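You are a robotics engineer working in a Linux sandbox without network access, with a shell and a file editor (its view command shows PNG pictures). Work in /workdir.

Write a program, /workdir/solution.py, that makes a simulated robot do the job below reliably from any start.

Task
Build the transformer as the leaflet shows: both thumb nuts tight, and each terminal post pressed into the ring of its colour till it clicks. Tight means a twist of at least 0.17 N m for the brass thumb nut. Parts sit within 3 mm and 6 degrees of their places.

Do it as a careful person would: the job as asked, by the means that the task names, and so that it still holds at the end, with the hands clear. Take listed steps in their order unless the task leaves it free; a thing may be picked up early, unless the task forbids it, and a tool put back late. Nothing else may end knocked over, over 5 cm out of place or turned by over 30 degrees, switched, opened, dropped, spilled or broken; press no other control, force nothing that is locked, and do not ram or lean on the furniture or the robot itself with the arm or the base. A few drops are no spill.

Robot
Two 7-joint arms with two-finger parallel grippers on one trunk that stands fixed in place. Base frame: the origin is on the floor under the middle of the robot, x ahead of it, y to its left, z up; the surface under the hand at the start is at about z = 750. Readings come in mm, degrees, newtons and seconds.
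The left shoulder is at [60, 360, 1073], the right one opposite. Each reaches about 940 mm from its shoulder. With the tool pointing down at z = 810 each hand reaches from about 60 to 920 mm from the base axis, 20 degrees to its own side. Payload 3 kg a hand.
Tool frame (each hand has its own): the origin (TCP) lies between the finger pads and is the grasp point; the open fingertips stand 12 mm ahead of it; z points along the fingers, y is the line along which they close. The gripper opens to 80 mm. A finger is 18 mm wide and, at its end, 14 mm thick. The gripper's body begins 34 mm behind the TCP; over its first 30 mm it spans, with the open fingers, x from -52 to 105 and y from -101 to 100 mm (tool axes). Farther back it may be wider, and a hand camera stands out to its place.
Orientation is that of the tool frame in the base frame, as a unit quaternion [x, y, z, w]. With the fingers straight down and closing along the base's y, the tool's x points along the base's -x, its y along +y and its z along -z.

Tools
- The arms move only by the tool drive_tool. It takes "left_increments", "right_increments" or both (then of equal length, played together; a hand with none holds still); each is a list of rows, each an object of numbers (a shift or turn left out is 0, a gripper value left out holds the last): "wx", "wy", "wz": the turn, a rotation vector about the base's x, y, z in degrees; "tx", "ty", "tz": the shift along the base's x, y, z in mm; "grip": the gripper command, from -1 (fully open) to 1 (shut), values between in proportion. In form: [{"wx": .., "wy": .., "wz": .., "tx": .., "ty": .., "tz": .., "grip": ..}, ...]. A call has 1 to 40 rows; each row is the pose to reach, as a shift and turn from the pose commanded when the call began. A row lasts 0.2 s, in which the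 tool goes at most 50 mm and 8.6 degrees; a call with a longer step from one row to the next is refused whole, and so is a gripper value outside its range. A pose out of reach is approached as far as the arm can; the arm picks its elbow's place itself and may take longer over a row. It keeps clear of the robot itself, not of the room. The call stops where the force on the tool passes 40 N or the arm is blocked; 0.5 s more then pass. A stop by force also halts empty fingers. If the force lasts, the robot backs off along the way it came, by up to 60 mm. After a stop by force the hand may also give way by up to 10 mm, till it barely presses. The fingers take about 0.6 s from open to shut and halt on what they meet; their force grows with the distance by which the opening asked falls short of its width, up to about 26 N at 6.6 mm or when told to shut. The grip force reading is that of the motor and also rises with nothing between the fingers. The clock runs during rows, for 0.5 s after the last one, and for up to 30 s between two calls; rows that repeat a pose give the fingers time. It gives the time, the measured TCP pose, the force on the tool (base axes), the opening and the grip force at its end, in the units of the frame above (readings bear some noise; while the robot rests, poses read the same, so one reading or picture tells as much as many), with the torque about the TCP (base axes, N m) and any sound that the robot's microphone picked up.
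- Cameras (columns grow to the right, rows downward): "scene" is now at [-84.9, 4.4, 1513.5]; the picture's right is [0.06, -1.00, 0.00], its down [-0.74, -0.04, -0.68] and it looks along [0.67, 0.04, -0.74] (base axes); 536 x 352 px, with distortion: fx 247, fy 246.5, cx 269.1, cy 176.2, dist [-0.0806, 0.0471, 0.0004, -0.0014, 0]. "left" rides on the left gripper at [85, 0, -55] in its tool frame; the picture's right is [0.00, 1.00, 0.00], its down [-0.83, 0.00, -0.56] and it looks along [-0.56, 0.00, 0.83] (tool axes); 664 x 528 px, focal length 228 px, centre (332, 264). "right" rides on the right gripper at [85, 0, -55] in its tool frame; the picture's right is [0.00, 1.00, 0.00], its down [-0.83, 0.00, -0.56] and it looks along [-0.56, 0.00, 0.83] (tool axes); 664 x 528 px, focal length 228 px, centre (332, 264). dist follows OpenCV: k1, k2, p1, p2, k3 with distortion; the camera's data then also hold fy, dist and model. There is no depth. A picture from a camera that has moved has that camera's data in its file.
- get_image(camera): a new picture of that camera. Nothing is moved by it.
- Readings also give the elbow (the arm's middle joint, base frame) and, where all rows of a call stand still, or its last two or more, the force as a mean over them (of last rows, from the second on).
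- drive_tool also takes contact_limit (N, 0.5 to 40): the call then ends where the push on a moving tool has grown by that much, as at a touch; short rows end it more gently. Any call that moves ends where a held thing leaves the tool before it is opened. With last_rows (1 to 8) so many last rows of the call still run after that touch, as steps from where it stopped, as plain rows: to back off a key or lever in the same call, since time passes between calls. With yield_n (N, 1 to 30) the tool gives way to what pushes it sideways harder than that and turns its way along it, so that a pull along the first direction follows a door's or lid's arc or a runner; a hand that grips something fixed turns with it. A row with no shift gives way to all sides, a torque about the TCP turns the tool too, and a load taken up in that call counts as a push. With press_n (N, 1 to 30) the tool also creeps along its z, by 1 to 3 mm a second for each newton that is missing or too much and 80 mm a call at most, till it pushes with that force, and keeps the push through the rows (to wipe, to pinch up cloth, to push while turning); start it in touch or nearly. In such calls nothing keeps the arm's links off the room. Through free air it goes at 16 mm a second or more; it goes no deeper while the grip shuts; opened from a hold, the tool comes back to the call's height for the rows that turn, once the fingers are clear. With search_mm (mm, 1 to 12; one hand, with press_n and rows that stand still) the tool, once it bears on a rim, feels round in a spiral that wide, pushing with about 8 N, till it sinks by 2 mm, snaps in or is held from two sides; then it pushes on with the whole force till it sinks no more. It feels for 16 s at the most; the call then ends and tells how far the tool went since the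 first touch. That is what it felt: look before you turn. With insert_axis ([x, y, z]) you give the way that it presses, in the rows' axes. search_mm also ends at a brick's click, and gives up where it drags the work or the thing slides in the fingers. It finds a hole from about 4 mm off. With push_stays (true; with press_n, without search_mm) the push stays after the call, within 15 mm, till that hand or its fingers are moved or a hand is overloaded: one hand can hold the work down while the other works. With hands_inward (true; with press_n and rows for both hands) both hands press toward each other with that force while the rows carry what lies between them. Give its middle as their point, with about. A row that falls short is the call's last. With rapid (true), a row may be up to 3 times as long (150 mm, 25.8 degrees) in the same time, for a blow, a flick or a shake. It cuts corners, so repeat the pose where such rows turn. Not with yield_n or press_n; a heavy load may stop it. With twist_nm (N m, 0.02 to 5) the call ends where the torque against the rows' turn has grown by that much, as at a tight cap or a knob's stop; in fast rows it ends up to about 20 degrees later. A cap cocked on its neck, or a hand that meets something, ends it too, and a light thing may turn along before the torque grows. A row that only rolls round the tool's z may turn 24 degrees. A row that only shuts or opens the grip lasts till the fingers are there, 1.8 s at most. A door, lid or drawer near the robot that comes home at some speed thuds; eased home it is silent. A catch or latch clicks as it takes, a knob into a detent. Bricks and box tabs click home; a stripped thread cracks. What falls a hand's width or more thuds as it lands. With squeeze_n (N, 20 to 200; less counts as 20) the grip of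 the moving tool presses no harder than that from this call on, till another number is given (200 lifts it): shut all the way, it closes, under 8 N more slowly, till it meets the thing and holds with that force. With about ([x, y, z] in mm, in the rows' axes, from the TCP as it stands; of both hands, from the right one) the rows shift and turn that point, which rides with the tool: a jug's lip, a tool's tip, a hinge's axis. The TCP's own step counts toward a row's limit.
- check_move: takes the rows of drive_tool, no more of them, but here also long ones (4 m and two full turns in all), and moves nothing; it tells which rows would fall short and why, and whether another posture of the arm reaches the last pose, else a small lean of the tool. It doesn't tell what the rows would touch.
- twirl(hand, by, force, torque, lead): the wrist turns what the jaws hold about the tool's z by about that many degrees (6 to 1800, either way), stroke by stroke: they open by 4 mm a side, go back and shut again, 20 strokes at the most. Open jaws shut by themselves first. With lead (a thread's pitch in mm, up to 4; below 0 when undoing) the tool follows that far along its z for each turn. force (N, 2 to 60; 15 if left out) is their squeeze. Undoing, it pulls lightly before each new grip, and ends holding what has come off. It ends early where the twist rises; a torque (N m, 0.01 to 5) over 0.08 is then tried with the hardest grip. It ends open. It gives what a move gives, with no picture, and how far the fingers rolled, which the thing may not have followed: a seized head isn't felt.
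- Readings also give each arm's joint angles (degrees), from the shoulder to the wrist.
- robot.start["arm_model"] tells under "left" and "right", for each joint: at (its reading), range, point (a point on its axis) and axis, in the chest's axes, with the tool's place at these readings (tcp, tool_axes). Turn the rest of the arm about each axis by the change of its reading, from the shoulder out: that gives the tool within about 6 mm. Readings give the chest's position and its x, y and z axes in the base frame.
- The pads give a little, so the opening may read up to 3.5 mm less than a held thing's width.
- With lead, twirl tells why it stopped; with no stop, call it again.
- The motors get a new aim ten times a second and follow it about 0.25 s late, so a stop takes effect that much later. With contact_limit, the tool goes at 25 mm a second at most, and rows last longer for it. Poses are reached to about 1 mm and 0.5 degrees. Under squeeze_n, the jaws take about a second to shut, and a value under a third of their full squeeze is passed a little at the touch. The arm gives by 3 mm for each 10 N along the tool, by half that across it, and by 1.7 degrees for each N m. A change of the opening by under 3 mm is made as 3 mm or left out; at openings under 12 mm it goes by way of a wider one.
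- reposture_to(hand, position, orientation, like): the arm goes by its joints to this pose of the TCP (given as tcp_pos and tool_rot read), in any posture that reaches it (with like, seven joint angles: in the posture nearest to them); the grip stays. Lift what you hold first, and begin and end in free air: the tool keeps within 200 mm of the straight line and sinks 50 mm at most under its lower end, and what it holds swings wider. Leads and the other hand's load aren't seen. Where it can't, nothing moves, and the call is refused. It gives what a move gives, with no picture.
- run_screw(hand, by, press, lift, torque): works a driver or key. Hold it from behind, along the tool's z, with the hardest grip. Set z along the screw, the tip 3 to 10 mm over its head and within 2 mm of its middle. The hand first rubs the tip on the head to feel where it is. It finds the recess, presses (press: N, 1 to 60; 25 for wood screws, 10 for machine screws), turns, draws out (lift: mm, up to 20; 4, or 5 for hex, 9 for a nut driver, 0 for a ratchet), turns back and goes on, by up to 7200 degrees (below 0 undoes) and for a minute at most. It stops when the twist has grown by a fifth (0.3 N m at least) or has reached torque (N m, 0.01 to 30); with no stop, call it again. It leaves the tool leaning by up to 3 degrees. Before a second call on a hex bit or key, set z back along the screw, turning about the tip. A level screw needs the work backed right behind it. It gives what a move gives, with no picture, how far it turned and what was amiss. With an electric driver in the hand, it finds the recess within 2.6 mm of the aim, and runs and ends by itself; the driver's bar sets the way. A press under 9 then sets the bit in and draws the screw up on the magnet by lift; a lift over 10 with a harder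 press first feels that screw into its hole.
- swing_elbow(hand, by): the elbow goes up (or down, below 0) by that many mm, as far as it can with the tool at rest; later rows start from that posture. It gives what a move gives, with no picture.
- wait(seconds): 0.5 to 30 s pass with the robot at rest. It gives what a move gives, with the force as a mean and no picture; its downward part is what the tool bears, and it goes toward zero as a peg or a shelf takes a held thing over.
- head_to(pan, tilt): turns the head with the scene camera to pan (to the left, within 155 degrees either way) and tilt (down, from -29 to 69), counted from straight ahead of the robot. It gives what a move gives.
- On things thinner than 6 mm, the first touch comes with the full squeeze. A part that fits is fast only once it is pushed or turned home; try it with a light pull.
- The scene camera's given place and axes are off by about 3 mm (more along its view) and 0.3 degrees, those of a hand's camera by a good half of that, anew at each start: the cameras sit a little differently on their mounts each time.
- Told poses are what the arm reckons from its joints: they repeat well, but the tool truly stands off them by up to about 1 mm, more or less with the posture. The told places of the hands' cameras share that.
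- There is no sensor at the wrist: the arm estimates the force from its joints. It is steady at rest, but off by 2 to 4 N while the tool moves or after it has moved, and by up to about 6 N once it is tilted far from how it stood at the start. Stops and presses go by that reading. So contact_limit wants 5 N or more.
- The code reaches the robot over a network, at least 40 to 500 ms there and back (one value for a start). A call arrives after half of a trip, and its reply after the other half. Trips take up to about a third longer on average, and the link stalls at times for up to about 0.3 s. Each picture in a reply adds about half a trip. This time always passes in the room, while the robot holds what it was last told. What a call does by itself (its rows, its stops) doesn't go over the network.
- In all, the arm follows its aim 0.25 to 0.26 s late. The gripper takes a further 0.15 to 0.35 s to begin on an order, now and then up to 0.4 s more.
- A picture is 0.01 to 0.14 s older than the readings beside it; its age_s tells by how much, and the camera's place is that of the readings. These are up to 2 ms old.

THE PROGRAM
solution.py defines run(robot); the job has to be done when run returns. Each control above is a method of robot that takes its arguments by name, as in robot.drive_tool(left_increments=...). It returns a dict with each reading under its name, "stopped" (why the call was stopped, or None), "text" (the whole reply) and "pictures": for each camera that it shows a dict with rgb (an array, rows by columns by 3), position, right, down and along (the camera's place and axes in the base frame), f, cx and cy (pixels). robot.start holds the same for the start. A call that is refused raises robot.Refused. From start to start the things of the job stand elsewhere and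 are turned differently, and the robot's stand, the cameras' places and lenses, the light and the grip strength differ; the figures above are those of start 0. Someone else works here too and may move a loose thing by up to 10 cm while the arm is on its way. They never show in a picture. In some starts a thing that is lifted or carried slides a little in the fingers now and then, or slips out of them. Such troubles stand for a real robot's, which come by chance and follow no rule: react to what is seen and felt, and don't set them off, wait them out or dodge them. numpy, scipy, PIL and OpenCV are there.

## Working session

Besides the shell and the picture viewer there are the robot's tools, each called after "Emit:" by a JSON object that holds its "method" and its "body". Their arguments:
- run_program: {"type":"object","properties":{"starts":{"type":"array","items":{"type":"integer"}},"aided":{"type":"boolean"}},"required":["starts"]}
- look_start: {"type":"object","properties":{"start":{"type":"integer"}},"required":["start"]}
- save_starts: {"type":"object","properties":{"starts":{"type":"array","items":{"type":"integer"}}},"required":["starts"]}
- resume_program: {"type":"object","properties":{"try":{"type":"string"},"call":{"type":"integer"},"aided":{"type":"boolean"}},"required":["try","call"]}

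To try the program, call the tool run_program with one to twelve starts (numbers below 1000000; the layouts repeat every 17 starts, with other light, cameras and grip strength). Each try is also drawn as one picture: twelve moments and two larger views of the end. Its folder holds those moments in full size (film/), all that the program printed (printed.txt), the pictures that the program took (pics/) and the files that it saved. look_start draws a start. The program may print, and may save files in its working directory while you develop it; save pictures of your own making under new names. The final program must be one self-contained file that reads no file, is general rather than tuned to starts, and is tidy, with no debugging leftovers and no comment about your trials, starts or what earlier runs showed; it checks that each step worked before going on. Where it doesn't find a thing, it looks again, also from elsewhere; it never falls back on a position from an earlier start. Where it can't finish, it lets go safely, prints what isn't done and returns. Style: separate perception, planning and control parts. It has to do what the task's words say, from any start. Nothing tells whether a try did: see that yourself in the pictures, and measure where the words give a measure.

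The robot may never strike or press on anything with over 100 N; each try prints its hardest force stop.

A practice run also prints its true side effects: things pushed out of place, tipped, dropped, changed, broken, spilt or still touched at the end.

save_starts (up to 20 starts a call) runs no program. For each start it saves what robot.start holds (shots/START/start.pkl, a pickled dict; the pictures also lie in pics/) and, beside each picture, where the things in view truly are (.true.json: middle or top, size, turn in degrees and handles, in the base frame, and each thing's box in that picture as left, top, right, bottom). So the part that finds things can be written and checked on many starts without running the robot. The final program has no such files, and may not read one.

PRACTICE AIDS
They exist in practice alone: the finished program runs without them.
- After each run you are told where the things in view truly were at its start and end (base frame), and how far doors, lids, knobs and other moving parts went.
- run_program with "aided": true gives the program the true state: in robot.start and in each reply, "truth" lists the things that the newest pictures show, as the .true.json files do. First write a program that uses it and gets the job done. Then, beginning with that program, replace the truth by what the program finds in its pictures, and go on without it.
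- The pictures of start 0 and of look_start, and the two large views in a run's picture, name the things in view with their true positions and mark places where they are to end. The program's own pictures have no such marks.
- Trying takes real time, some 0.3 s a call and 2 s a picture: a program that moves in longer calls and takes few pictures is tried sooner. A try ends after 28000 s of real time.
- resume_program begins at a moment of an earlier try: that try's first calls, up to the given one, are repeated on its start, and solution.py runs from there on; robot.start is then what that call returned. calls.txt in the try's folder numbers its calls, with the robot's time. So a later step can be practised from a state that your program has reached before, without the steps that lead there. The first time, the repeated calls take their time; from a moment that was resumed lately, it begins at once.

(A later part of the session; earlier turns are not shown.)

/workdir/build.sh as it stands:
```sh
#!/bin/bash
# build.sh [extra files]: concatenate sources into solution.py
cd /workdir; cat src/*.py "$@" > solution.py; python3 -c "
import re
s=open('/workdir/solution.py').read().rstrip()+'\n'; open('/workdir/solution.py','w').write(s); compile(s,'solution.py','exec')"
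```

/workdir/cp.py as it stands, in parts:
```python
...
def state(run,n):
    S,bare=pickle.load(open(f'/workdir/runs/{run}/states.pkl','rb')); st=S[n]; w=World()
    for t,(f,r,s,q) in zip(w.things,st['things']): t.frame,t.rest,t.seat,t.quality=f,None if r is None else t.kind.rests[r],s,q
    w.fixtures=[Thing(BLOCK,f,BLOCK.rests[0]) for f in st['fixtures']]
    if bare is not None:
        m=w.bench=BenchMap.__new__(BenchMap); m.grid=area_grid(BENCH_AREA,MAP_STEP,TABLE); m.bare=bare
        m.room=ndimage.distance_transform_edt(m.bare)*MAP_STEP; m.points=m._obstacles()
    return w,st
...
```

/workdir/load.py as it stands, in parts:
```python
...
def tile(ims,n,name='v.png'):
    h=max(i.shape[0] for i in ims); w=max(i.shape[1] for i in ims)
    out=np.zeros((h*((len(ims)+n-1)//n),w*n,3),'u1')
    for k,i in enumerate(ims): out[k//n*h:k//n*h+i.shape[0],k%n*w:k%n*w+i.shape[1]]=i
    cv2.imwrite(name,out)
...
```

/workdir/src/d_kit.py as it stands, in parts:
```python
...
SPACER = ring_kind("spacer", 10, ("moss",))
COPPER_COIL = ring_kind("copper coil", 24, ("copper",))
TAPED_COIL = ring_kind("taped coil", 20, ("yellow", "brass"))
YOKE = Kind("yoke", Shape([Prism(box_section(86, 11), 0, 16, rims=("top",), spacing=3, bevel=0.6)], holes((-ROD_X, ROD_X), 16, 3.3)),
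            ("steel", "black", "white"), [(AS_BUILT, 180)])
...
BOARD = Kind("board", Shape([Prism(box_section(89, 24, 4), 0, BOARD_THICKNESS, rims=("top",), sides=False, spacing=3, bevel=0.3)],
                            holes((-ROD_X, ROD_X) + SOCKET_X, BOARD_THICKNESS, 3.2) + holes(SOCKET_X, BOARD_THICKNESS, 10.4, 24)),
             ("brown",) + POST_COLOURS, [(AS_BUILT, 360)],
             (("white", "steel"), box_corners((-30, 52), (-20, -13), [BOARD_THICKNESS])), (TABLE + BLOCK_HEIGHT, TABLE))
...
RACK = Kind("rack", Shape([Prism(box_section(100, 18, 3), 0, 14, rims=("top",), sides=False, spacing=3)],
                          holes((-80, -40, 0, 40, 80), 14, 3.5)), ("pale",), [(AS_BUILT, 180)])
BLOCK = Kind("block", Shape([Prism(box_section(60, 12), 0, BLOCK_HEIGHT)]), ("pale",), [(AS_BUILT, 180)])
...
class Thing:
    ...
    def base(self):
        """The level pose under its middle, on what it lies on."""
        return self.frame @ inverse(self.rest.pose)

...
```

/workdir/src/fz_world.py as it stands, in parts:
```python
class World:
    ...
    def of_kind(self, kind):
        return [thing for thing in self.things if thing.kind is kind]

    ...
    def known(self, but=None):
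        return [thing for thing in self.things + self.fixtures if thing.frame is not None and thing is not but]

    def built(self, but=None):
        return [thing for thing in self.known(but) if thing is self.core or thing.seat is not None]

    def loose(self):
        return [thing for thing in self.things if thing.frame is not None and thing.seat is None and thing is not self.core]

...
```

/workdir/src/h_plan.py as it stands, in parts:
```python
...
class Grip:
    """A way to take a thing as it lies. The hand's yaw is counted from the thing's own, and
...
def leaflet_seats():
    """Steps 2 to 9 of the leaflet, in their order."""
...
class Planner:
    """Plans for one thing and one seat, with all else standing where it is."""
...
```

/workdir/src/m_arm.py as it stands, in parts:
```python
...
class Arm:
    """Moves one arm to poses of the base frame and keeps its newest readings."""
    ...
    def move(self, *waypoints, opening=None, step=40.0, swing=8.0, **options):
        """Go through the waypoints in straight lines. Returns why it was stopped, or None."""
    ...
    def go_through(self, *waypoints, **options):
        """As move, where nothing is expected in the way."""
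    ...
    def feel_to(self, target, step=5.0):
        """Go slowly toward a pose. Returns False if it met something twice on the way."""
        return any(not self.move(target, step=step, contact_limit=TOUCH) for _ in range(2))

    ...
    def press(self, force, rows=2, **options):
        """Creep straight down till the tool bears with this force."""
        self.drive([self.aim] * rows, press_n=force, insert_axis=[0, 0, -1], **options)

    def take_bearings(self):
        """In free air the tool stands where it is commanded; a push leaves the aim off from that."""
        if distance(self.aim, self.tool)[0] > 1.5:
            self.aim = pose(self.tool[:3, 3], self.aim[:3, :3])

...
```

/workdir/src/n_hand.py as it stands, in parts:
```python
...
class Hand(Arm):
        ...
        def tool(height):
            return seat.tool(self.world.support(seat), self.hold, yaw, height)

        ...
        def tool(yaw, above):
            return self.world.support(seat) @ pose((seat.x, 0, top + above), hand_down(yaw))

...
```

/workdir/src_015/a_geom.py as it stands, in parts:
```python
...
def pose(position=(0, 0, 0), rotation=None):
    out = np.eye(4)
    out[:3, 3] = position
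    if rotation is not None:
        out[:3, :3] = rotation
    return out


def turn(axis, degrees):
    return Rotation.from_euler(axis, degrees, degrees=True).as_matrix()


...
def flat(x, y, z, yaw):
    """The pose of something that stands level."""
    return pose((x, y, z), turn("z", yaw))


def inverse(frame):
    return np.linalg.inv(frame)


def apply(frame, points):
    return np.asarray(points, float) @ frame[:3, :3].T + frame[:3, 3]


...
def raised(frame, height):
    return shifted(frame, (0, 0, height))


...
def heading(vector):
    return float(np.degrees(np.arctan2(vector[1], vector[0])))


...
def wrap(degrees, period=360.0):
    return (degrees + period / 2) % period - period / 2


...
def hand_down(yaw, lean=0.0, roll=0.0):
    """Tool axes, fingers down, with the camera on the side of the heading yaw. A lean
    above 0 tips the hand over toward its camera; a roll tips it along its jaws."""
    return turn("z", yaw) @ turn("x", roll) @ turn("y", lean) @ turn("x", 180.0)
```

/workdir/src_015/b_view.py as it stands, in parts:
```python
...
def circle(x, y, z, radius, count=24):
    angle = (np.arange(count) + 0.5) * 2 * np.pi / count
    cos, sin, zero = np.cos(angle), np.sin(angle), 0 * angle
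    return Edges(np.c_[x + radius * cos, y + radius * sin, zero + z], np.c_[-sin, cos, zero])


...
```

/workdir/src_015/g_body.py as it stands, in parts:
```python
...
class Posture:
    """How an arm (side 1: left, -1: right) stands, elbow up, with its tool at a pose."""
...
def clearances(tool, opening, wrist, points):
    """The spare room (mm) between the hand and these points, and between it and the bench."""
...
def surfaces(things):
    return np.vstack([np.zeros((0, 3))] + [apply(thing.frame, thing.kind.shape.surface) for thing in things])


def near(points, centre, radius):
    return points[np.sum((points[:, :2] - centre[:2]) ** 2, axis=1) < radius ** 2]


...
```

```bash
cd /workdir && grep -E "^(ADVANCE|TAKE|DOWN|PRESS|TIGHTEN|TROUBLE|OVER| core)" runs/018_start1/log.txt | tail -60 | head -32 | cut -c1-150; cat t12.py; ls shots | tr '\n' ' '; cat src/b_view.py | sed -n 1,30p
```

```text
ADVANCE after #229 the board
TAKE right board [ 814.3 -188.2  762. ] -88.6 yaw180 l-15 s0 r0 a0 g7 
DOWN [590. 225. 750.] -150.0
TROUBLE the right arm was stopped: stopped in row 20 (right hand): the held thing left the tool; the commanded pose is now the measured one
ADVANCE after #240 the board
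TAKE left board [ 480.9 -134.9  750. ] 30.8 yaw180 l0.0 s0.0 r0.0 a0 g7 
OVER x0 yaw0
 core True q0.81 [747.4  70.5 750. ] -89.6
ADVANCE after #254 the left nut at 133 mm
TAKE left nut [687.1 -93.4 750. ] 0.6 yaw30 l0.0 s0.0 r0.0 a0 g7 
OVER x-76.0 yaw195
 core True q0.89 [748.1  70.6 750. ] -89.8
ADVANCE after #269 the right nut at 133 mm
TAKE right nut [ 651.2 -233.   750. ] 1.1 yaw120 l0.0 s0.0 r0.0 a0 g7 
OVER x76.0 yaw195
 core True q0.92 [747.8  70.6 750. ] -90.1
TIGHTEN right 76.0 (315, False)
 core True q0.91 [747.2  71.8 750. ] -90.1
TIGHTEN left -76.0 (240, True)
 core True q0.92 [747.8  69.4 750. ] -90.4
TIGHTEN left 76.0 (225, True)
 core True q0.83 [747.4  71.3 750. ] -90.2
 core True q0.95 [746.5  71.  750. ] -90.8
ADVANCE after #346 the black post
TAKE right black post [629.3  79.5 750. ] -0.2 yaw180 l0 s0 r0 a0 g7 
DOWN [590. 175. 750.] 60.0
ADVANCE after #357 the black post
TAKE left black post [591.7 174.  750. ] 59.5 yaw180 l-50.0 s0.0 r0.0 a0.0 g7.0 
OVER x-44.0 yaw0
TROUBLE the left arm was stopped: stopped in row 5 (left hand): the held thing left the tool; the commanded pose is now the measured one
ADVANCE after #369 the black post
TAKE left black post [625.3 176.7 750. ] 96.6 yaw180 l-50.0 s0.0 r0.0 a0.0 g7.0 
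from t7 import *
import time,os
KN={k.name:k for k in KIT}
class FakeBench:
    def __init__(s,foot,y0):
        P=[(foot+h*LEAFLET_LEAN,y,750+h) for y in np.arange(y0-215,y0+216,8) for h in np.arange(0,270,12)]
        P+=[(foot+h*LEAFLET_LEAN+d,y,750+h) for y in(y0-215,y0+215) for h in np.arange(0,270,12) for d in np.arange(0,170-h*.62,10)]
        s.points=np.array(P,float)
    def room_at(s,p): return min(430-p[1],p[0]-320)
FAKE={1:(940,70),3:(938,-94),4:(940,20),6:(848,-130),7:(848,-70),8:(840,47),12:(842,-147),13:(880,15),14:(890,10),15:(840,-130),16:(890,-30)}
def world_of(s):
    W=World()
    if s in FAKE:
        for t in truth(s):
            k=KN[NAMES.get(t['name'],t['name'].replace(' terminal',''))]
            th=[x for x in W.of_kind(k) if x.frame is None][0]; th.rest=k.rests[0]; th.frame=flat(*t['centre'][:2],750,t['yaw'])@th.rest.pose
        W.move_core(W.core.frame); W.bench=FakeBench(*FAKE[s])
        r=W.of_kind(RACK)[0]; r.rest=RACK.rests[0]; r.frame=flat(W.board.middle[0]-72,W.board.middle[1]-10,750,-90)
        W.fixtures.append(Thing(BLOCK,W.board.base,BLOCK.rests[0]))
    else:
        f=f'/tmp/w{s}.pkl'
        if not os.path.exists(f):
            W.survey(survey(f'005_start{s}')); pickle.dump(([t.frame for t in W.things],W.bench),open(f,'wb')); W=World()
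        fr,W.bench=pickle.load(open(f,'rb'))
        for t,x in zip(W.things,fr): t.frame,t.rest=x,t.kind.rests[0]
        W.fixtures.append(Thing(BLOCK,W.board.base,BLOCK.rests[0]))
    return W
def simulate(W):
    out=[]
    seats=leaflet_seats()+[Seat(POSTS[c],x,8,18) for c,x in zip(POST_COLOURS,SOCKET_X)]
    for seat in seats:
        c=[t for t in W.of_kind(seat.kind) if t.seat is None and t.frame is not None]
        if not c: continue
        txt=seat.kind.name[:3]+':'; t0=time.time()
        for k in range(7):
            p=next_move(W,c,seat)
            if not p: txt+='NONE'; break
            txt+='' if p.thing in c else '!'+p.thing.kind.name[:3]; c=[p.thing] if p.thing in c else c; g=p.grip; sd='LR'[p.side<0]; d=(f'l{g.lean:.0f}' if g.lean else '')+(f's{g.skew:.0f}' if g.skew else '')+(f'a{g.along:.0f}' if g.along else '')+(f'r{g.roll:.0f}' if g.roll else '')+(f'g{g.gap:.0f}' if g.gap<7 else '')
            if p.spot is not None: txt+=f'{sd}{d}>'; p.thing.frame=p.spot@p.thing.rest.pose
            elif p.trail: txt+=f'{sd}{d}~{len(p.trail)*15}>'; p.thing.frame=p.trail[-1][1]@p.thing.rest.pose
            else:
                txt+=f'{sd}{d}'+(f'({p.cost:.0f})' if p.cost>25 else ''); W.build_in(p.thing,W.support(seat)@flat(seat.x,0,seat.height,0)); break
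        out.append(txt+(f'[{time.time()-t0:.0f}s]' if time.time()-t0>3 else ''))
    return ' '.join(o for o in out if not re.fullmatch(r'...:[LR](l-15|l-50)?(>[LR](l-50)?)?',o))
if __name__=='__main__':
    for s in map(int,sys.argv[1:]): print(s,simulate(world_of(s)),flush=True)
0 1 10 11 12 13 14 15 16 2 3 4 5 6 7 8 9 # ----------------------------------------------------------------------------
# Perception: pictures, and the fitting of outlines to them
# ----------------------------------------------------------------------------

TABLE = 750.0
CAMERA_PITCH = np.arctan2(85.0, 125.0)
CAMERA_MOUNT = pose((85, 0, -55), np.array([
    [0, 1, 0],
    [-np.cos(CAMERA_PITCH), 0, -np.sin(CAMERA_PITCH)],
    [-np.sin(CAMERA_PITCH), 0, np.cos(CAMERA_PITCH)]]).T)

# Log red/green, log blue/green and log brightness, each less that of the bench's wood.
TINTS = {
    "wood": (0, 0, -0.05), "pale": (-0.04, -0.06, 0.3), "brown": (0.15, 0.07, -0.4), "slate": (-0.3, 0.37, -0.25),
    "moss": (-0.5, 0.12, -0.15), "copper": (0.27, -0.2, 0.05), "brass": (0.03, -0.46, 0), "steel": (-0.17, 0.26, -0.05),
    "white": (-0.19, 0.24, 0.65), "black": (-0.12, 0.2, -0.7), "red": (0.7, 0.13, -0.2), "yellow": (0, -0.85, 0.1),
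    "green": (-0.75, -0.2, -0.2), "blue": (-0.45, 0.75, -0.05)}
TINT_WEIGHTS = np.array([1, 1, 0.3], np.float32)


class View:
    """A hand camera's picture, with the tool pose that it was taken from."""

    def __init__(self, picture, opening, mount=CAMERA_MOUNT, wood=None):
        axes = np.array([picture[k] for k in ("right", "down", "along")], float).T
        told = pose(picture["position"], Rotation.from_matrix(axes).as_matrix())
        self.tool = told @ inverse(CAMERA_MOUNT)
        self.camera = self.tool @ mount
        self.opening = opening
        self.focal = picture["f"]
```

```bash
cd /workdir && sed -n 130,207p src/b_view.py; cat src/c_shape.py | sed -n 1,97p; ls shots/0; python3 -c "
import json;d=json.load(open('shots/3/pics/000_scene.true.json')) if 0 else None
import glob;print(glob.glob('shots/3/**/*',recursive=True))"
```

```text
NO_EDGES = Edges([], [])


def line(start, end, count=None):
    start, end = np.array(start, float), np.array(end, float)
    count = count or max(2, int(norm(end - start) / 1.5))
    share = (np.arange(count)[:, None] + 0.5) / count
    return Edges(start + share * (end - start), np.tile((end - start) / norm(end - start), (count, 1)))


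def circle(x, y, z, radius, count=24):
    angle = (np.arange(count) + 0.5) * 2 * np.pi / count
    cos, sin, zero = np.cos(angle), np.sin(angle), 0 * angle
    return Edges(np.c_[x + radius * cos, y + radius * sin, zero + z], np.c_[-sin, cos, zero])


def rectangle(half_x, half_y, z, corner=1.5, x=0.0, spacing=1.5):
    """A level rectangle, less its corners."""
    a, b = half_x - corner, half_y - corner
    na, nb = max(2, int(2 * a / spacing)), max(2, int(2 * b / spacing))
    return (line((x - a, -half_y, z), (x + a, -half_y, z), na) + line((x + half_x, -b, z), (x + half_x, b, z), nb)
            + line((x + a, half_y, z), (x - a, half_y, z), na) + line((x - half_x, b, z), (x - half_x, -b, z), nb))


def image_normals(view, edges):
    pixels = view.project(edges.points)
    along = view.project(edges.points + 0.2 * edges.tangents) - pixels
    along /= np.maximum(norm(along, axis=1, keepdims=True), 1e-9)
    return pixels, np.c_[along[:, 1], -along[:, 0]]


def find_edges(view, edges, reach):
    """For each edge point, the nearest sharp change of colour across the edge: its
    pixel, the direction across, and how much it is to be trusted (0 to 1)."""
    pixels, normals = image_normals(view, edges)
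    offsets = np.arange(-reach - 1.5, reach + 1.51, 0.5)
    profile = view.sample(pixels[:, None] + offsets[:, None] * normals[:, None])
    change = norm(profile[:, 2:] - profile[:, :-2], axis=2)
    offsets, inner = offsets[2:-2], change[:, 1:-1]
    peaks = (inner >= change[:, :-2]) & (inner >= change[:, 2:])
    best = np.argmax(peaks * np.sqrt(inner) * np.exp(-0.5 * (offsets / reach) ** 2), axis=1)
    rows = np.arange(len(best))
    before, at, after = (change[rows, best + k] for k in range(3))
    fine = 0.25 * (before - after) / np.minimum(before - 2 * at + after, -1e-6)
    found = pixels + (offsets[best] + np.clip(fine, -0.25, 0.25))[:, None] * normals
    level = np.maximum(profile.mean(axis=(1, 2)), 30.0)
    return found, normals, peaks[rows, best] * np.clip((at / level - 0.03) / 0.10, 0, 1)


def fit_edges(predict, count, prior, reaches=(4, 3, 2, 1.5, 1.5)):
    """Adjust `count` numbers, starting at 0, till the predicted edges lie on the pictured
    ones. predict(numbers) gives a list of (view, edges), always of the same points;
    prior is how far each number is expected to be off. Returns the numbers and the
    share of the points that found their edge."""
    numbers, support = np.zeros(count), 0.0
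    stiffness = np.diag(1.0 / np.broadcast_to(prior, count) ** 2)
    for reach in reaches:
        found = [find_edges(view, edges, reach) for view, edges in predict(numbers)]
        targets, normals, trust = (np.concatenate(part) for part in zip(*found))

        def misses(values):
            pixels = np.vstack([view.project(edges.points) for view, edges in predict(values)])
            return np.sum((pixels - targets) * normals, axis=1)

        miss = misses(numbers)
        slope = np.stack([(misses(numbers + 0.01 * unit) - miss) / 0.01 for unit in np.eye(count)], 1)
        step = np.zeros(count)
        for scale in (reach, reach / 2, reach / 3, reach / 3):
            weight = trust / (1 + ((miss + slope @ step) / scale) ** 2) ** 2
            step = -np.linalg.solve(slope.T @ (slope * weight[:, None]) + stiffness,
                                    slope.T @ (weight * miss) + stiffness @ numbers)
        numbers = numbers + step
        support = float(np.mean((trust > 0.25) & (abs(miss + slope @ step) < 0.8)))
    return numbers, support


class Prism:
    """A convex polygon (anticlockwise) drawn out along z; its rims may be bevelled."""

    def __init__(self, polygon, bottom, top, rims=("top", "bottom"), sides=True, spacing=1.5, bevel=0.0):
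        self.polygon, self.bottom, self.top = np.array(polygon, float), bottom, top
        self.sides, self.spacing = sides, spacing
        following = np.roll(self.polygon, -1, axis=0)
        along = (following - self.polygon) / norm(following - self.polygon, axis=1, keepdims=True)
        self.outward = np.c_[along[:, 1], -along[:, 0], 0 * along[:, 0]]
        self.walls = np.sum(self.outward[:, :2] * self.polygon, axis=1)
        self.normals, self.offsets = np.vstack([self.outward, UP, -UP]), np.r_[self.walls, top, -bottom]
        self.corners = np.vstack([np.c_[self.polygon, np.full(len(along), z)] for z in (bottom, top)])
        self.rims = NO_EDGES
        for rim in rims:
            sign, z = (1, top - bevel) if rim == "top" else (-1, bottom + bevel)
            for a, b, outward in zip(self.polygon, following, self.outward):
                side = line((*a, z), (*b, z), max(1, round(norm(b - a) / spacing)))
                self.rims += side.moved(pose(-bevel * outward))
            if bevel:
                self.normals = np.vstack([self.normals, (self.outward + sign * UP) / np.sqrt(2)])
                self.offsets = np.r_[self.offsets, (self.walls - bevel + sign * z) / np.sqrt(2)]

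    def edges(self, eye):
        """The rims, and the two sides as they are seen from the eye."""
        edges = self.rims
        if self.sides:
            facing = self.outward @ eye > self.walls
            for corner in self.polygon[facing != np.roll(facing, 1)]:
                edges += line((*corner, self.bottom + 1), (*corner, self.top - 1),
                              max(2, int((self.top - self.bottom) / self.spacing)))
        return edges

    def surface(self):
        """Points a few mm apart on the sides and on both ends."""
        closed = np.vstack([self.polygon, self.polygon[:1]])
        walked = np.r_[0, np.cumsum(norm(np.diff(closed, axis=0), axis=1))]
        stops = np.linspace(0, walked[-1], max(6, int(walked[-1] / 4)), endpoint=False)
        outline = np.c_[np.interp(stops, walked, closed[:, 0]), np.interp(stops, walked, closed[:, 1])]
        heights = np.linspace(self.bottom, self.top, 2 + int((self.top - self.bottom) / 9))
        inner = (outline[::2] + outline.mean(axis=0)) / 2
        return np.vstack([np.c_[ring, np.full(len(ring), z)]
                          for ring, levels in ((outline, heights), (inner, (self.bottom, self.top))) for z in levels])

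    def hides(self, points, eye, margin=-0.25):
        room = self.offsets + margin - points @ self.normals.T
        rate = (eye - points) @ self.normals.T
        share = room / np.where(abs(rate) < 1e-9, 1e-9, rate)
        enters = np.max(np.where(rate < 0, share, 0), axis=1)
        leaves = np.min(np.where(rate >= 0, share, 1), axis=1)
        return np.maximum(enters, 0) < leaves


def round_section(radius, x=0.0, count=32):
    angle = (np.arange(count) + 0.5) * 2 * np.pi / count
    return np.c_[x + radius * np.cos(angle), radius * np.sin(angle)]


def box_section(half_x, half_y, corner=0.0, x=0.0):
    arc = np.linspace(0, np.pi / 2, 5) if corner else np.zeros(1)
    quarters = [np.c_[x + sx * (half_x - corner) + corner * np.cos(arc + k * np.pi / 2),
                      sy * (half_y - corner) + corner * np.sin(arc + k * np.pi / 2)]
                for k, (sx, sy) in enumerate(((1, 1), (-1, 1), (-1, -1), (1, -1)))]
    return np.vstack(quarters)


class Shape:
    """A thing as prisms, with further edges such as the rims of its holes."""

    def __init__(self, prisms, marks=NO_EDGES):
        self.prisms, self.marks = prisms, marks
        self.corners = np.vstack([prism.corners for prism in prisms])
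        self.middle = (prisms[0].corners.min(axis=0) + prisms[0].corners.max(axis=0)) / 2
        self.radius = norm(self.corners - self.middle, axis=1).max()
        self.surface = np.vstack([prism.surface() for prism in prisms])

    def hides(self, frame, points, eye, margin=-0.25):
        back = inverse(frame)
        points, eye = apply(back, points), apply(back, eye)
        return np.any([prism.hides(points, eye, margin) for prism in self.prisms], axis=0)

    def draw(self, image, frame, view, origin=0):
        """Set the shape's silhouette to 1, in an image that begins at the pixel `origin`."""
        for prism in self.prisms:
            fill_hull(image, view.project(apply(frame, prism.corners)) - origin, 1)

    def visible(self, frame, view, others=()):
        """The edges, in the thing's own axes, that the view shows; others are
        (shape, frame) of things that may stand in the way."""
        eye = apply(inverse(frame), view.eye)
        edges = sum((prism.edges(eye) for prism in self.prisms), self.marks)
        points = apply(frame, edges.points)
        shown = ~self.hides(frame, points, view.eye) & view.shows(view.project(points))
        for shape, where in others:
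            shown &= ~shape.hides(where, points, view.eye, 0.3)
        return edges[shown]


pics
start.pkl
['shots/3/start.pkl', 'shots/3/pics', 'shots/3/pics/000_scene.png', 'shots/3/pics/000_left.json', 'shots/3/pics/000_left.png', 'shots/3/pics/000_scene.json', 'shots/3/pics/000_scene.true.json', 'shots/3/pics/000_right.true.json', 'shots/3/pics/000_right.png', 'shots/3/pics/000_left.true.json', 'shots/3/pics/000_right.json']
```

```bash
cd /workdir && cat > mp.py <<'EOF'
from cp import *
def plan_view(w,z=0.9):
    H,W=int(800*z),int(1200*z); im=np.full((H,W,3),235,'u1')
    px=lambda P:np.c_[(560-P[:,1])*z,(1080-P[:,0])*z].astype(int)
    for p,h in sorted(zip(px(w.bench.points).tolist(),w.bench.points[:,2]),key=lambda a:-a[1]): cv2.circle(im,tuple(p),1,(200-int(min(h-750,250)*.7),120,120),-1)
    for t in w.known():
        col={'spacer':(60,130,60),'copper coil':(40,90,200),'taped coil':(0,200,220),'board':(30,60,110),'nut':(0,160,200),'core':(130,100,80),'red post':(0,0,255),'blue post':(255,0,0),'green post':(0,200,0),'yellow post':(0,220,220)}.get(t.kind.name,(40,40,40))
        for pr in t.kind.shape.prisms: cv2.polylines(im,[cv2.convexHull(px(apply(t.frame,pr.corners)))],True,col,1)
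    for x in range(400,1001,100): cv2.putText(im,str(x),(0,int((1080-x)*z)),0,.4,(0,0,0))
    for y in range(-600,501,100): cv2.putText(im,str(y),(int((560-y)*z),H-4),0,.4,(0,0,0))
    return im
def last(run):
    S,_=pickle.load(open(f'/workdir/runs/{run}/states.pkl','rb')); return min(S)
if __name__=='__main__':
    tile([plan_view(state(r,last(r))[0],.62) for r in sys.argv[1:]],2)
EOF
python3 mp.py 018_start1 018_start3 018_start14 018_start6; grep -n "class BenchMap" -A62 src/f_find.py
```

```text
153:class BenchMap:
154-    """Where the bench is bare, and what stands on it besides the kit. Whatever reaches
155-    far back from bare wood is taken for a leaflet, which leans away from the robot."""
156-
157-    def __init__(self, views, things):
158-        self.grid = area_grid(BENCH_AREA, MAP_STEP, TABLE)
159-        wood = np.max([view.rectified(cv2.blur(view.coloured(("wood", "pale")), (3, 3)) * view.free * (view.nearness > 0.17),
160-                                      self.grid) for view in views], axis=0) > 0.9
161-        wood = ndimage.binary_opening(wood, np.ones((3, 3)))
162-        for thing in things:
163-            under = np.zeros(wood.shape, np.uint8)
164-            fill_hull(under, self._cells(apply(thing.frame, thing.kind.shape.corners)), 1)
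165-            wood |= ndimage.binary_dilation(under, iterations=4)
166-        pieces, _ = ndimage.label(wood)
167-        self.bare = ~ndimage.binary_opening(pieces != np.argmax(np.bincount(pieces[wood])), np.ones((4, 4)))
168-        self.room = ndimage.distance_transform_edt(self.bare) * MAP_STEP
169-        self.points = self._obstacles()
170-
171-    def _cells(self, points):
172-        return (np.asarray(points)[..., :2] - self.grid[0, 0, :2]) / MAP_STEP
173-
174-    def room_at(self, point):
175-        column, row = np.round(self._cells(point)).astype(int)
176-        return self.room[row, column]
177-
178-    def _obstacles(self):
179-        columns = np.arange(self.bare.shape[1])
180-        front = np.maximum.accumulate(np.where(self.bare, columns, -1), axis=1)
181-        back = np.minimum.accumulate(np.where(self.bare, columns, columns[-1])[:, ::-1], axis=1)[:, ::-1]
182-        taken = ndimage.binary_opening(~self.bare & (front >= 0), np.ones((4, 4)))
183-        leaning = taken & ((back - front) * MAP_STEP > 120) & (np.cumsum(self.bare, axis=1) * MAP_STEP > 200)
184-        leaning = ndimage.binary_opening(leaning, np.ones((8, 8)))
185-        height = np.where(leaning, np.minimum((columns - front) * MAP_STEP / LEAFLET_LEAN, LEAFLET_HEIGHT), CLUTTER_HEIGHT) * taken
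186-        lowest = ndimage.minimum_filter(height, 5)
187-        points = [self.grid[row, column] + (0, 0, z)
188-                  for row, column in 2 * np.argwhere(taken[::2, ::2])
189-                  for z in np.arange(height[row, column], lowest[row, column] - 1, -14)]
190-        return np.reshape(points, (-1, 3))
191-
192-
```

View /workdir/v.png

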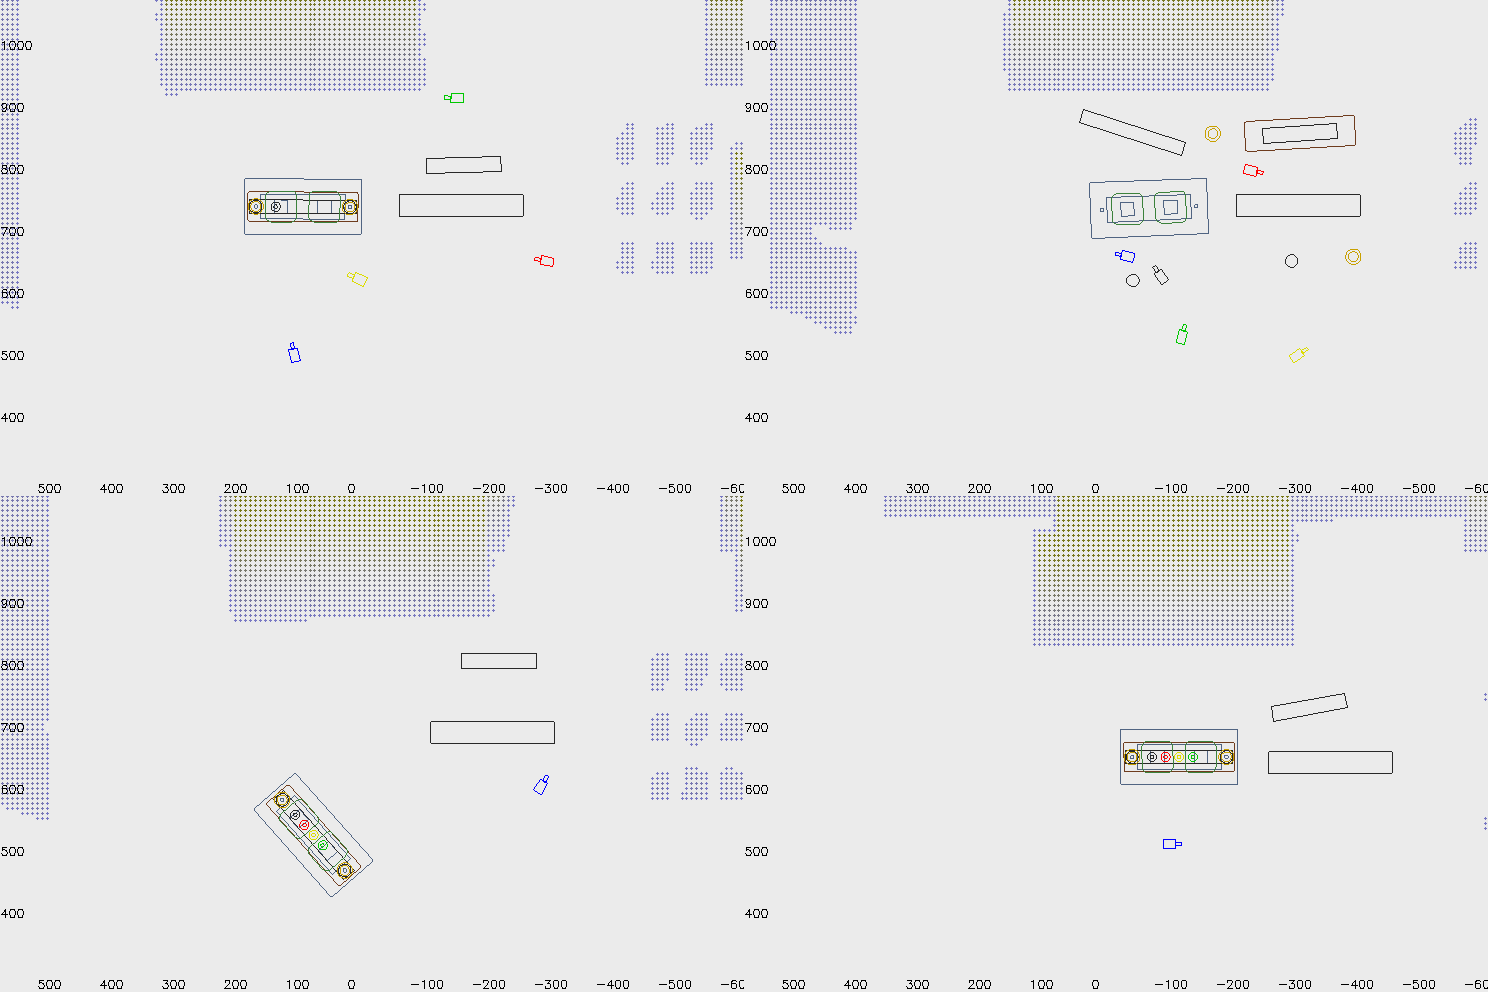

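```bash
cd /workdir && sed -n 1,30p src/f_find.py; cat > t26.py <<'EOF'
from mp import *
import time
r='018_start3'; w,st=state(r,last(r))
y=w.of_kind(YOKE)[0]; print(y.base[:3,3],heading(y.base[:,0]),w.core.frame[:3,3])
seat=[s for s in leaflet_seats() if s.kind is YOKE][0]
small=[o for o in w.loose() if o.kind not in (YOKE,BOARD,RACK)]
P=Planner(w,y,seat,small); pts=np.vstack([near(P.points,y.base[:3,3],400),surfaces([y])])
B=w.bench.points; b=B[(abs(B[:,1]+140)<8)&(B[:,0]<1000)]; print(b[np.argsort(b[:,0])][:14].T)
res=[]
for yaw,lean,skew,roll,along in itertools.product((0,180),(0,-15,15,-30,28,-42,-50,-56),range(-40,41,5),(0,-6,6,-12,12),(-84,-78,-70,-60,60,70,78,84)):
    g=Grip(YOKE,y.rest,yaw,lean,skew,roll,along,4)
    if g.bite<=4: continue
    t=y.base@g.tool; po=Posture(-1,t)
    if po.strain==np.inf: continue
    room,bench=clearances(t,g.opening,po.wrist,pts)
    res.append((round(min(room,bench+3),1),yaw,lean,skew,roll,along,round(g.opening),round(g.bite,1)))
res.sort(reverse=True); print(*res[:25],sep='\n'); print(len([x for x in res if x[0]>0]))
EOF
OMP_NUM_THREADS=1 python3 t26.py
```

```text
def area_grid(area, step, height):
    """An area is (x from, x to, y from, y to)."""
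    return level_grid(np.arange(*area[:2], step), np.arange(*area[2:], step), height)


def area_round(point, reach):
    return point[0] - reach, point[0] + reach, point[1] - reach, point[1] + reach


def cover(view, things):
    """An image that is 1 where the view shows neither the hand nor any of these things."""
    hidden = np.zeros(view.free.shape, np.uint8)
    for thing in things:
        thing.kind.shape.draw(hidden, thing.frame, view)
    return view.free * (cv2.dilate(hidden, np.ones((5, 5), np.uint8)) == 0)


def likeness(kind, frame, view, usable):
    """How much more of the kind's colours lies in its silhouette than round it (1 at
    best), and the share of the silhouette that could be looked at."""
    pixels = view.project(apply(frame, kind.shape.corners))
    band = int(np.clip(4 * view.focal / norm(frame[:3, 3] - view.eye), 3, 10))
    low = np.floor(np.clip(pixels.min(axis=0), -300, 900)).astype(int) - band - 2
    size = np.ceil(np.clip(pixels.max(axis=0), -300, 900)).astype(int) + band + 2 - low
    inside = np.zeros(size[::-1], np.uint8)
    kind.shape.draw(inside, frame, view, low)
    around = cv2.dilate(inside, np.ones((2 * band + 1,) * 2, np.uint8)) - cv2.dilate(inside, np.ones((3, 3), np.uint8))

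    def crop(image):
        return cv2.warpAffine(image, np.c_[np.eye(2), -low], tuple(map(int, size)), flags=cv2.INTER_NEAREST)
[866.29 -66.39 750.  ] 72.29259817230037 [744.25 -93.52 750.  ]
[[ 936.    944.    952.    960.    968.    976.    984.    992.  ]
 [-140.   -140.   -140.   -140.   -140.   -140.   -140.   -140.  ]
 [ 762.9   775.81  788.71  801.61  814.52  827.42  840.32  853.23]]
(np.float64(-4.0), 180, 28, 25, 6, -70, 80, np.float64(7.7))
(np.float64(-4.0), 180, 28, 25, 6, -78, 80, np.float64(7.7))
(np.float64(-4.0), 180, 28, 25, 6, -84, 80, np.float64(7.7))
(np.float64(-4.0), 180, 28, 20, 6, -78, 80, np.float64(7.7))
(np.float64(-4.0), 180, 28, 20, 6, -84, 80, np.float64(7.7))
(np.float64(-4.0), 180, 28, 15, 6, -84, 75, np.float64(8.0))
(np.float64(-4.0), 180, 28, 15, 0, -78, 74, np.float64(14.5))
(np.float64(-4.0), 180, 28, 15, 0, -84, 74, np.float64(14.5))
(np.float64(-4.0), 180, 28, 10, 0, -78, 60, np.float64(14.5))
(np.float64(-4.0), 180, 28, 10, 0, -84, 60, np.float64(14.5))
(np.float64(-4.0), 180, 28, 5, 0, -84, 45, np.float64(14.5))
(np.float64(-4.0), 180, 28, 5, -6, -78, 46, np.float64(9.5))
(np.float64(-4.0), 180, 28, 5, -6, -84, 46, np.float64(9.5))
(np.float64(-4.0), 180, 28, 0, -6, -78, 32, np.float64(10.2))
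(np.float64(-4.0), 180, 28, 0, -6, -84, 32, np.float64(10.2))
(np.float64(-4.0), 180, 28, -5, -6, -78, 46, np.float64(9.5))
(np.float64(-4.0), 180, 28, -5, -6, -84, 46, np.float64(9.5))
(np.float64(-4.0), 180, 28, -5, -12, -78, 47, np.float64(4.4))
(np.float64(-4.0), 180, 28, -5, -12, -84, 47, np.float64(4.4))
(np.float64(-4.0), 180, 28, -10, -6, -84, 61, np.float64(8.7))
(np.float64(-4.0), 180, 15, 35, 6, -84, 80, np.float64(7.7))
(np.float64(-4.0), 180, 15, 30, 6, -78, 80, np.float64(7.7))
(np.float64(-4.0), 180, 15, 30, 6, -84, 80, np.float64(7.7))
(np.float64(-4.0), 180, 15, 25, 6, -84, 80, np.float64(7.7))
(np.float64(-4.0), 180, 15, -10, -6, -78, 61, np.float64(8.7))
0
```

```bash
cd /workdir && cat > t26.py <<'EOF'
from mp import *
import time
r='018_start3'; w,st=state(r,last(r))
y=w.of_kind(YOKE)[0]
core=surfaces(w.built()); B=near(w.bench.points,y.middle,300); oth=surfaces([t for t in w.known() if t not in w.built() and t.kind in (BOARD,RACK,BLOCK)])
res=[]
for yaw,lean,skew,roll,along in itertools.product((0,180),(0,-15,15,-30,28,-42,-50,-56),range(-45,46,5),(0,-6,6,-12,12),(-86,-78,-70,70,78,86)):
    rot=hand_down(yaw+skew,lean,roll); op=22/np.cos(np.radians(skew))+18*abs(np.tan(np.radians(skew)))+8
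    h=max(10.5,1.5+abs(rot[2])@(9,op/2+14,8.5))
    if h>21: continue
    t=y.base@pose(np.array([along,0,h])-3.5*rot[:,2],rot); po=Posture(-1,t)
    if po.strain==np.inf: continue
    rs=[clearances(t,op,po.wrist,p) for p in (core,B,oth)]
    res.append((round(float(min(min(x) for x in rs)),1),yaw,lean,skew,roll,along,round(op),round(h),[round(float(x[0]),1) for x in rs],round(float(rs[0][1]),1),round(po.strain)))
res.sort(reverse=True); print(*res[:25],sep='\n'); print(len([x for x in res if x[0]>0]))
EOF
OMP_NUM_THREADS=1 python3 t26.py
```

```text
(3.5, 0, -30, 35, -12, -86, 47, 21, [4.1, 18.0, 15.6], 3.5, 17)
(2.1, 180, 15, 45, 12, -86, 57, 21, [2.1, 18.0, 18.0], 3.5, 12)
(2.1, 0, -15, 45, -12, -86, 57, 21, [2.1, 18.0, 18.0], 3.5, 12)
(2.1, 0, -50, 25, -12, -86, 41, 21, [2.1, 13.7, 7.6], 3.5, 20)
(-0.0, 180, 28, 35, 12, -86, 47, 21, [2.8, 18.0, -0.0], 3.5, 15)
(-0.8, 180, 15, 40, 12, -86, 52, 20, [-0.8, 18.0, 18.0], 3.5, 8)
(-0.8, 0, -15, 40, -12, -86, 52, 20, [-0.8, 18.0, 18.0], 3.5, 8)
(-1.2, 0, -30, 35, -12, -78, 47, 21, [-1.2, 18.0, 18.0], 3.5, 21)
(-1.2, 0, -42, 25, -12, -86, 41, 21, [-1.2, 17.1, 17.7], 3.5, 11)
(-1.4, 180, 15, 45, 12, -78, 57, 21, [-1.4, 18.0, 18.0], 3.5, 16)
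(-1.4, 0, -15, 45, -12, -78, 57, 21, [-1.4, 18.0, 18.0], 3.5, 16)
(-2.5, 0, -30, 30, -12, -86, 44, 21, [-2.5, 18.0, 18.0], 3.5, 9)
(-2.5, 0, -50, 25, -12, -78, 41, 21, [-2.5, 11.3, 11.7], 3.5, 23)
(-2.5, 0, -56, 20, -12, -86, 38, 20, [-2.5, 11.4, 0.7], -1.8, 15)
(-2.6, 0, -50, 20, -6, -86, 38, 17, [-2.6, 6.3, 7.4], 3.5, 20)
(-2.9, 180, 15, -40, -12, -86, 52, 20, [-2.9, 18.0, 8.3], 3.5, 5)
(-3.0, 0, -50, 20, -12, -86, 38, 20, [-3.0, 15.9, 9.4], 3.5, 9)
(-3.5, 0, -56, 20, -12, -78, 38, 20, [-3.5, 9.6, 4.9], -1.8, 18)
(-3.6, 180, 28, 35, 12, -78, 47, 21, [-2.5, 18.0, -3.6], 3.5, 18)
(-3.8, 0, -56, 15, -6, -86, 36, 17, [-3.8, 6.7, -0.8], -3.5, 13)
(-4.0, 180, 28, 35, 12, -70, 47, 21, [-4.0, 18.0, -2.5], 3.5, 23)
(-4.0, 180, 28, 30, 12, -70, 44, 20, [-4.0, 18.0, -2.7], 3.5, 14)
(-4.0, 180, 28, 30, 12, -78, 44, 20, [-4.0, 18.0, -3.0], 3.5, 11)
(-4.0, 180, 28, 30, 12, -86, 44, 20, [-4.0, 18.0, 3.1], 3.5, 8)
(-4.0, 180, 28, 25, 12, -78, 41, 20, [-4.0, 18.0, -2.8], 3.5, 6)
4
```

```bash
cd /workdir && cat > t27.py <<'EOF'
import json,glob
for s in range(17):
    T={}
    for f in glob.glob(f'shots/{s}/pics/*.true.json'):
        d=json.load(open(f))
        for t in (d if isinstance(d,list) else d['things']): T[t['name'],tuple(t['centre'])]=t
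    print(s,[(t['name'][:5],[round(x) for x in t['centre'][:2]],round(t.get('yaw',0))) for t in T.values() if any(k in t['name'] for k in('yoke','core','board'))], 'far',[(t['name'][:9],[round(x) for x in t['centre'][:2]]) for t in T.values() if ((t['centre'][0]-60)**2+(abs(t['centre'][1])-360)**2+311**2)**.5>885])
EOF
python3 t27.py; head -c 600 runs/018_start3/calls.txt; grep -n "ADVANCE.*yoke" runs/018_start3/log.txt | head -2
```

```text
0 [('trans', [648, 70], -90), ('core ', [765, 194], 93), ('termi', [708, -162], -91)] far []
1 [('trans', [748, 70], -90), ('core ', [851, 122], 107), ('termi', [814, -189], -88)] far [('porcelain', [851, -38]), ('green ter', [922, -173])]
2 [('trans', [645, 17], -97), ('core ', [752, 31], -89), ('termi', [728, -230], -90)] far []
3 [('trans', [744, -94], -88), ('core ', [867, -68], -107), ('termi', [864, -338], -87)] far [('green spa', [882, 111]), ('taped coi', [890, 202]), ('core yoke', [867, -68])]
4 [('trans', [748, 20], -90), ('core ', [873, 45], -74), ('termi', [828, -183], -94)] far [('core yoke', [873, 45]), ('porcelain', [941, -348])]
5 [('trans', [693, -35], 95), ('core ', [485, -16], 90), ('termi', [789, -261], -93)] far []
6 [('trans', [656, -142], -90), ('core ', [767, -81], -78), ('termi', [737, -351], -79)] far [('porcelain', [911, -364])]
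7 [('trans', [666, -68], -101), ('core ', [762, -64], -90), ('termi', [728, -330], -90)] far []
8 [('trans', [648, 47], -91), ('core ', [741, 110], -89), ('termi', [712, -235], -88)] far []
9 [('trans', [646, -30], -89), ('core ', [784, -29], -89), ('termi', [721, -286], -90)] far []
10 [('trans', [703, 6], -86), ('core ', [828, 4], -99), ('termi', [806, -281], -98)] far [('bare copp', [894, 278]), ('core yoke', [828, 4])]
11 [('trans', [704, -123], -102), ('core ', [494, -38], 15), ('termi', [728, -380], -90)] far []
12 [('trans', [652, -147], -82), ('core ', [750, -132], -97), ('termi', [725, -378], -87)] far []
13 [('trans', [689, 19], -93), ('core ', [789, 9], -87), ('termi', [760, -206], -89)] far []
14 [('trans', [533, 55], -138), ('core ', [809, 41], -94), ('termi', [814, -245], -89)] far []
15 [('trans', [648, -130], -90), ('core ', [763, -122], -93), ('termi', [734, -380], -101)] far []
16 [('trans', [698, -30], -90), ('core ', [537, 16], 153), ('termi', [768, -277], -88)] far []
1 2.3 s drive_tool
2 2.5 s get_image
3 4.2 s drive_tool
4 6.6 s drive_tool
5 6.8 s get_image
6 8.4 s drive_tool
7 10.1 s drive_tool
8 10.3 s get_image
9 12.6 s drive_tool
10 12.7 s get_image
11 15.0 s drive_tool
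12 15.2 s get_image
13 17.2 s drive_tool
14 17.4 s get_image
15 20.6 s drive_tool
16 22.8 s drive_tool
17 23.0 s get_image
18 26.1 s drive_tool
19 26.3 s get_image
20 29.5 s drive_tool
21 29.7 s get_image
22 32.6 s drive_tool
23 32.8 s get_image
24 35.7 s drive_tool
25 52.9 s drive_tool
26 53.1 s get_image
27 61.0 s drive_tool
28 68.5 s drive_tool
29 68.7 s get_image
30 70.2 s drive_to381:ADVANCE after #237 the yoke
410:ADVANCE after #261 the yoke
```

```bash
cd /workdir && cat > x5.py <<'EOF'

np.set_printoptions(precision=1, suppress=True, linewidth=200)
def run(robot):
    R=Arm(robot,'right'); L=Arm(robot,'left')
    L.go_through(pose((470,520,1070),hand_down(180)))
    def yoke():
        t=[t for t in robot.get_image(camera='scene')['truth']+robot.get_image(camera='right')['truth'] if 'yoke' in t['name']][0]
        print('yoke',np.array(t['centre']),t['yaw'],t.get('tilt')); return flat(*t['centre'][:2],750,wrap(t['yaw']+90,180)-90)
    R.go_through(pose((480,-150,1000),hand_down(180)),opening=0)
    Y=yoke()
    for along,hy,lean,force,shift,sw,mode in ((70,270,0,10,(50,0),0,'press'),(70,270,-20,10,(0,30),0,'plain'),(70,180,-40,8,(-40,0),0,'plain'),(70,270,0,10,(0,0),-20,'press')):
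        rot=Y[:3,:3]@hand_down(hy-180+(0),lean) if hy==270 else Y[:3,:3]@hand_down(180,lean)
        low=abs(rot[2])@(9,14,12)
        t=pose(apply(Y,(along,0,16+low))-12*rot[:,2]*(1,1,0),rot)
        R.go_through(raised(t,70)); R.go_through(raised(t,12)); R.feel_to(raised(t,-1),step=2)
        R.press(force); print('pressed',R.tool[:3,3]-t[:3,3],R.reply['right_contact_force'])
        a=R.tool; end=pose(a[:3,3]+Y[:3,:3]@(*shift,0),turn('z',sw)@a[:3,:3])
        if mode=='press': s=R.move(end,step=6,swing=3,press_n=force,insert_axis=[0,0,-1])
        else: s=R.move(end,step=6,swing=3)
        print('moved',s,R.tool[:3,3]-a[:3,3],R.reply['right_contact_force'])
        R.move(raised(R.aim,80),step=15); R.take_bearings()
        Y2=yoke(); print('  point moved',apply(inverse(Y),apply(Y2,(along,0,0)))-(along,0,0),'turn',heading((inverse(Y)@Y2)[:,0])); Y=Y2
EOF
./build.sh x5.py
```

```text
(no output)
```

Emit:
{"method": "run_program", "body": {"starts": [5], "aided": true}}

```text
start 5: the program crashed; ended at 12 s after 6 calls; force stops 0; side effects: none; picture: runs/019_start5/film.png
truly, at the start (base frame, mm): transformer core middle [693.0, -35.0, 820.0], turned 95.0 degrees; green spacer middle [569.0, 68.0, 755.0], turned 23.0 degrees; green spacer middle [606.0, 299.0, 755.0], turned -148.0 degrees; bare copper coil middle [716.0, 115.0, 762.0], turned -95.0 degrees; bare copper coil middle [684.0, 282.0, 762.0], turned -92.0 degrees; green spacer middle [639.0, 202.0, 755.0], turned 39.0 degrees; green spacer middle [780.0, 250.0, 755.0], turned 50.0 degrees; taped coil middle [800.0, 353.0, 760.0], turned -51.0 degrees; taped coil middle [793.0, -3.0, 760.0], turned 91.0 degrees; core yoke middle [485.0, -16.0, 758.0], turned 90.0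 degrees; porcelain sleeve middle [630.0, -271.0, 757.0], turned 133.0 degrees; porcelain sleeve middle [806.0, -137.0, 757.0], turned -60.0 degrees; terminal board middle [789.0, -261.0, 766.0], turned -93.0 degrees; brass thumb nut middle [753.0, -430.0, 757.0], turned -77.0 degrees; brass thumb nut middle [544.0, -295.0, 757.0], turned -115.0 degrees; green terminal post middle [607.0, -359.0, 757.0], turned 82.0 degrees
truly, at the end (base frame, mm): transformer core middle [693.0, -35.0, 820.0], turned 95.0 degrees; green spacer middle [569.0, 68.0, 755.0], turned 23.0 degrees; green spacer middle [606.0, 299.0, 755.0], turned -148.0 degrees; bare copper coil middle [716.0, 115.0, 762.0], turned -95.0 degrees; bare copper coil middle [684.0, 282.0, 762.0], turned -92.0 degrees; green spacer middle [639.0, 202.0, 755.0], turned 39.0 degrees; green spacer middle [780.0, 250.0, 755.0], turned 50.0 degrees; taped coil middle [800.0, 353.0, 760.0], turned -51.0 degrees; taped coil middle [793.0, -3.0, 760.0], turned 91.0 degrees; core yoke middle [485.0, -16.0, 758.0], turned 90.0 degrees; porcelain sleeve middle [630.0, -271.0, 757.0], turned 133.0 degrees; porcelain sleeve middle [806.0, -137.0, 757.0], turned -60.0 degrees; terminal board middle [789.0, -261.0, 766.0], turned -93.0 degrees; brass thumb nut middle [544.0, -295.0, 757.0], turned -115.0 degrees; green terminal post middle [607.0, -359.0, 757.0], turned 82.0 degrees; black terminal post middle [852.0, -309.0, 757.0], turned 157.0 degrees
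yoke [485. -16. 758.] 90.0 0
Traceback (most recent call last):
  File "solution.py", line 2017, in run
    R.go_through(raised(t,70)); R.go_through(raised(t,12)); R.feel_to(raised(t,-1),step=2)
    ~~~~~~~~~~~~^^^^^^^^^^^^^^
  File "solution.py", line 1502, in go_through
    raise Trouble(f"the {self.name} arm fell short by {length:.0f} mm and {angle:.0f} degrees")
<run_path>.Trouble: the right arm fell short by 41 mm and 44 degrees
```

```bash
cd /workdir && sed -i 's/rot=Y\[:3,:3\]@hand_down(hy-180+(0),lean) if hy==270 else Y\[:3,:3\]@hand_down(180,lean)/rot=Y[:3,:3]@hand_down(hy,lean)/; s/(70,270,-20,10/(70,270,15,10/' x5.py && ./build.sh x5.py
```

```text
(no output)
```

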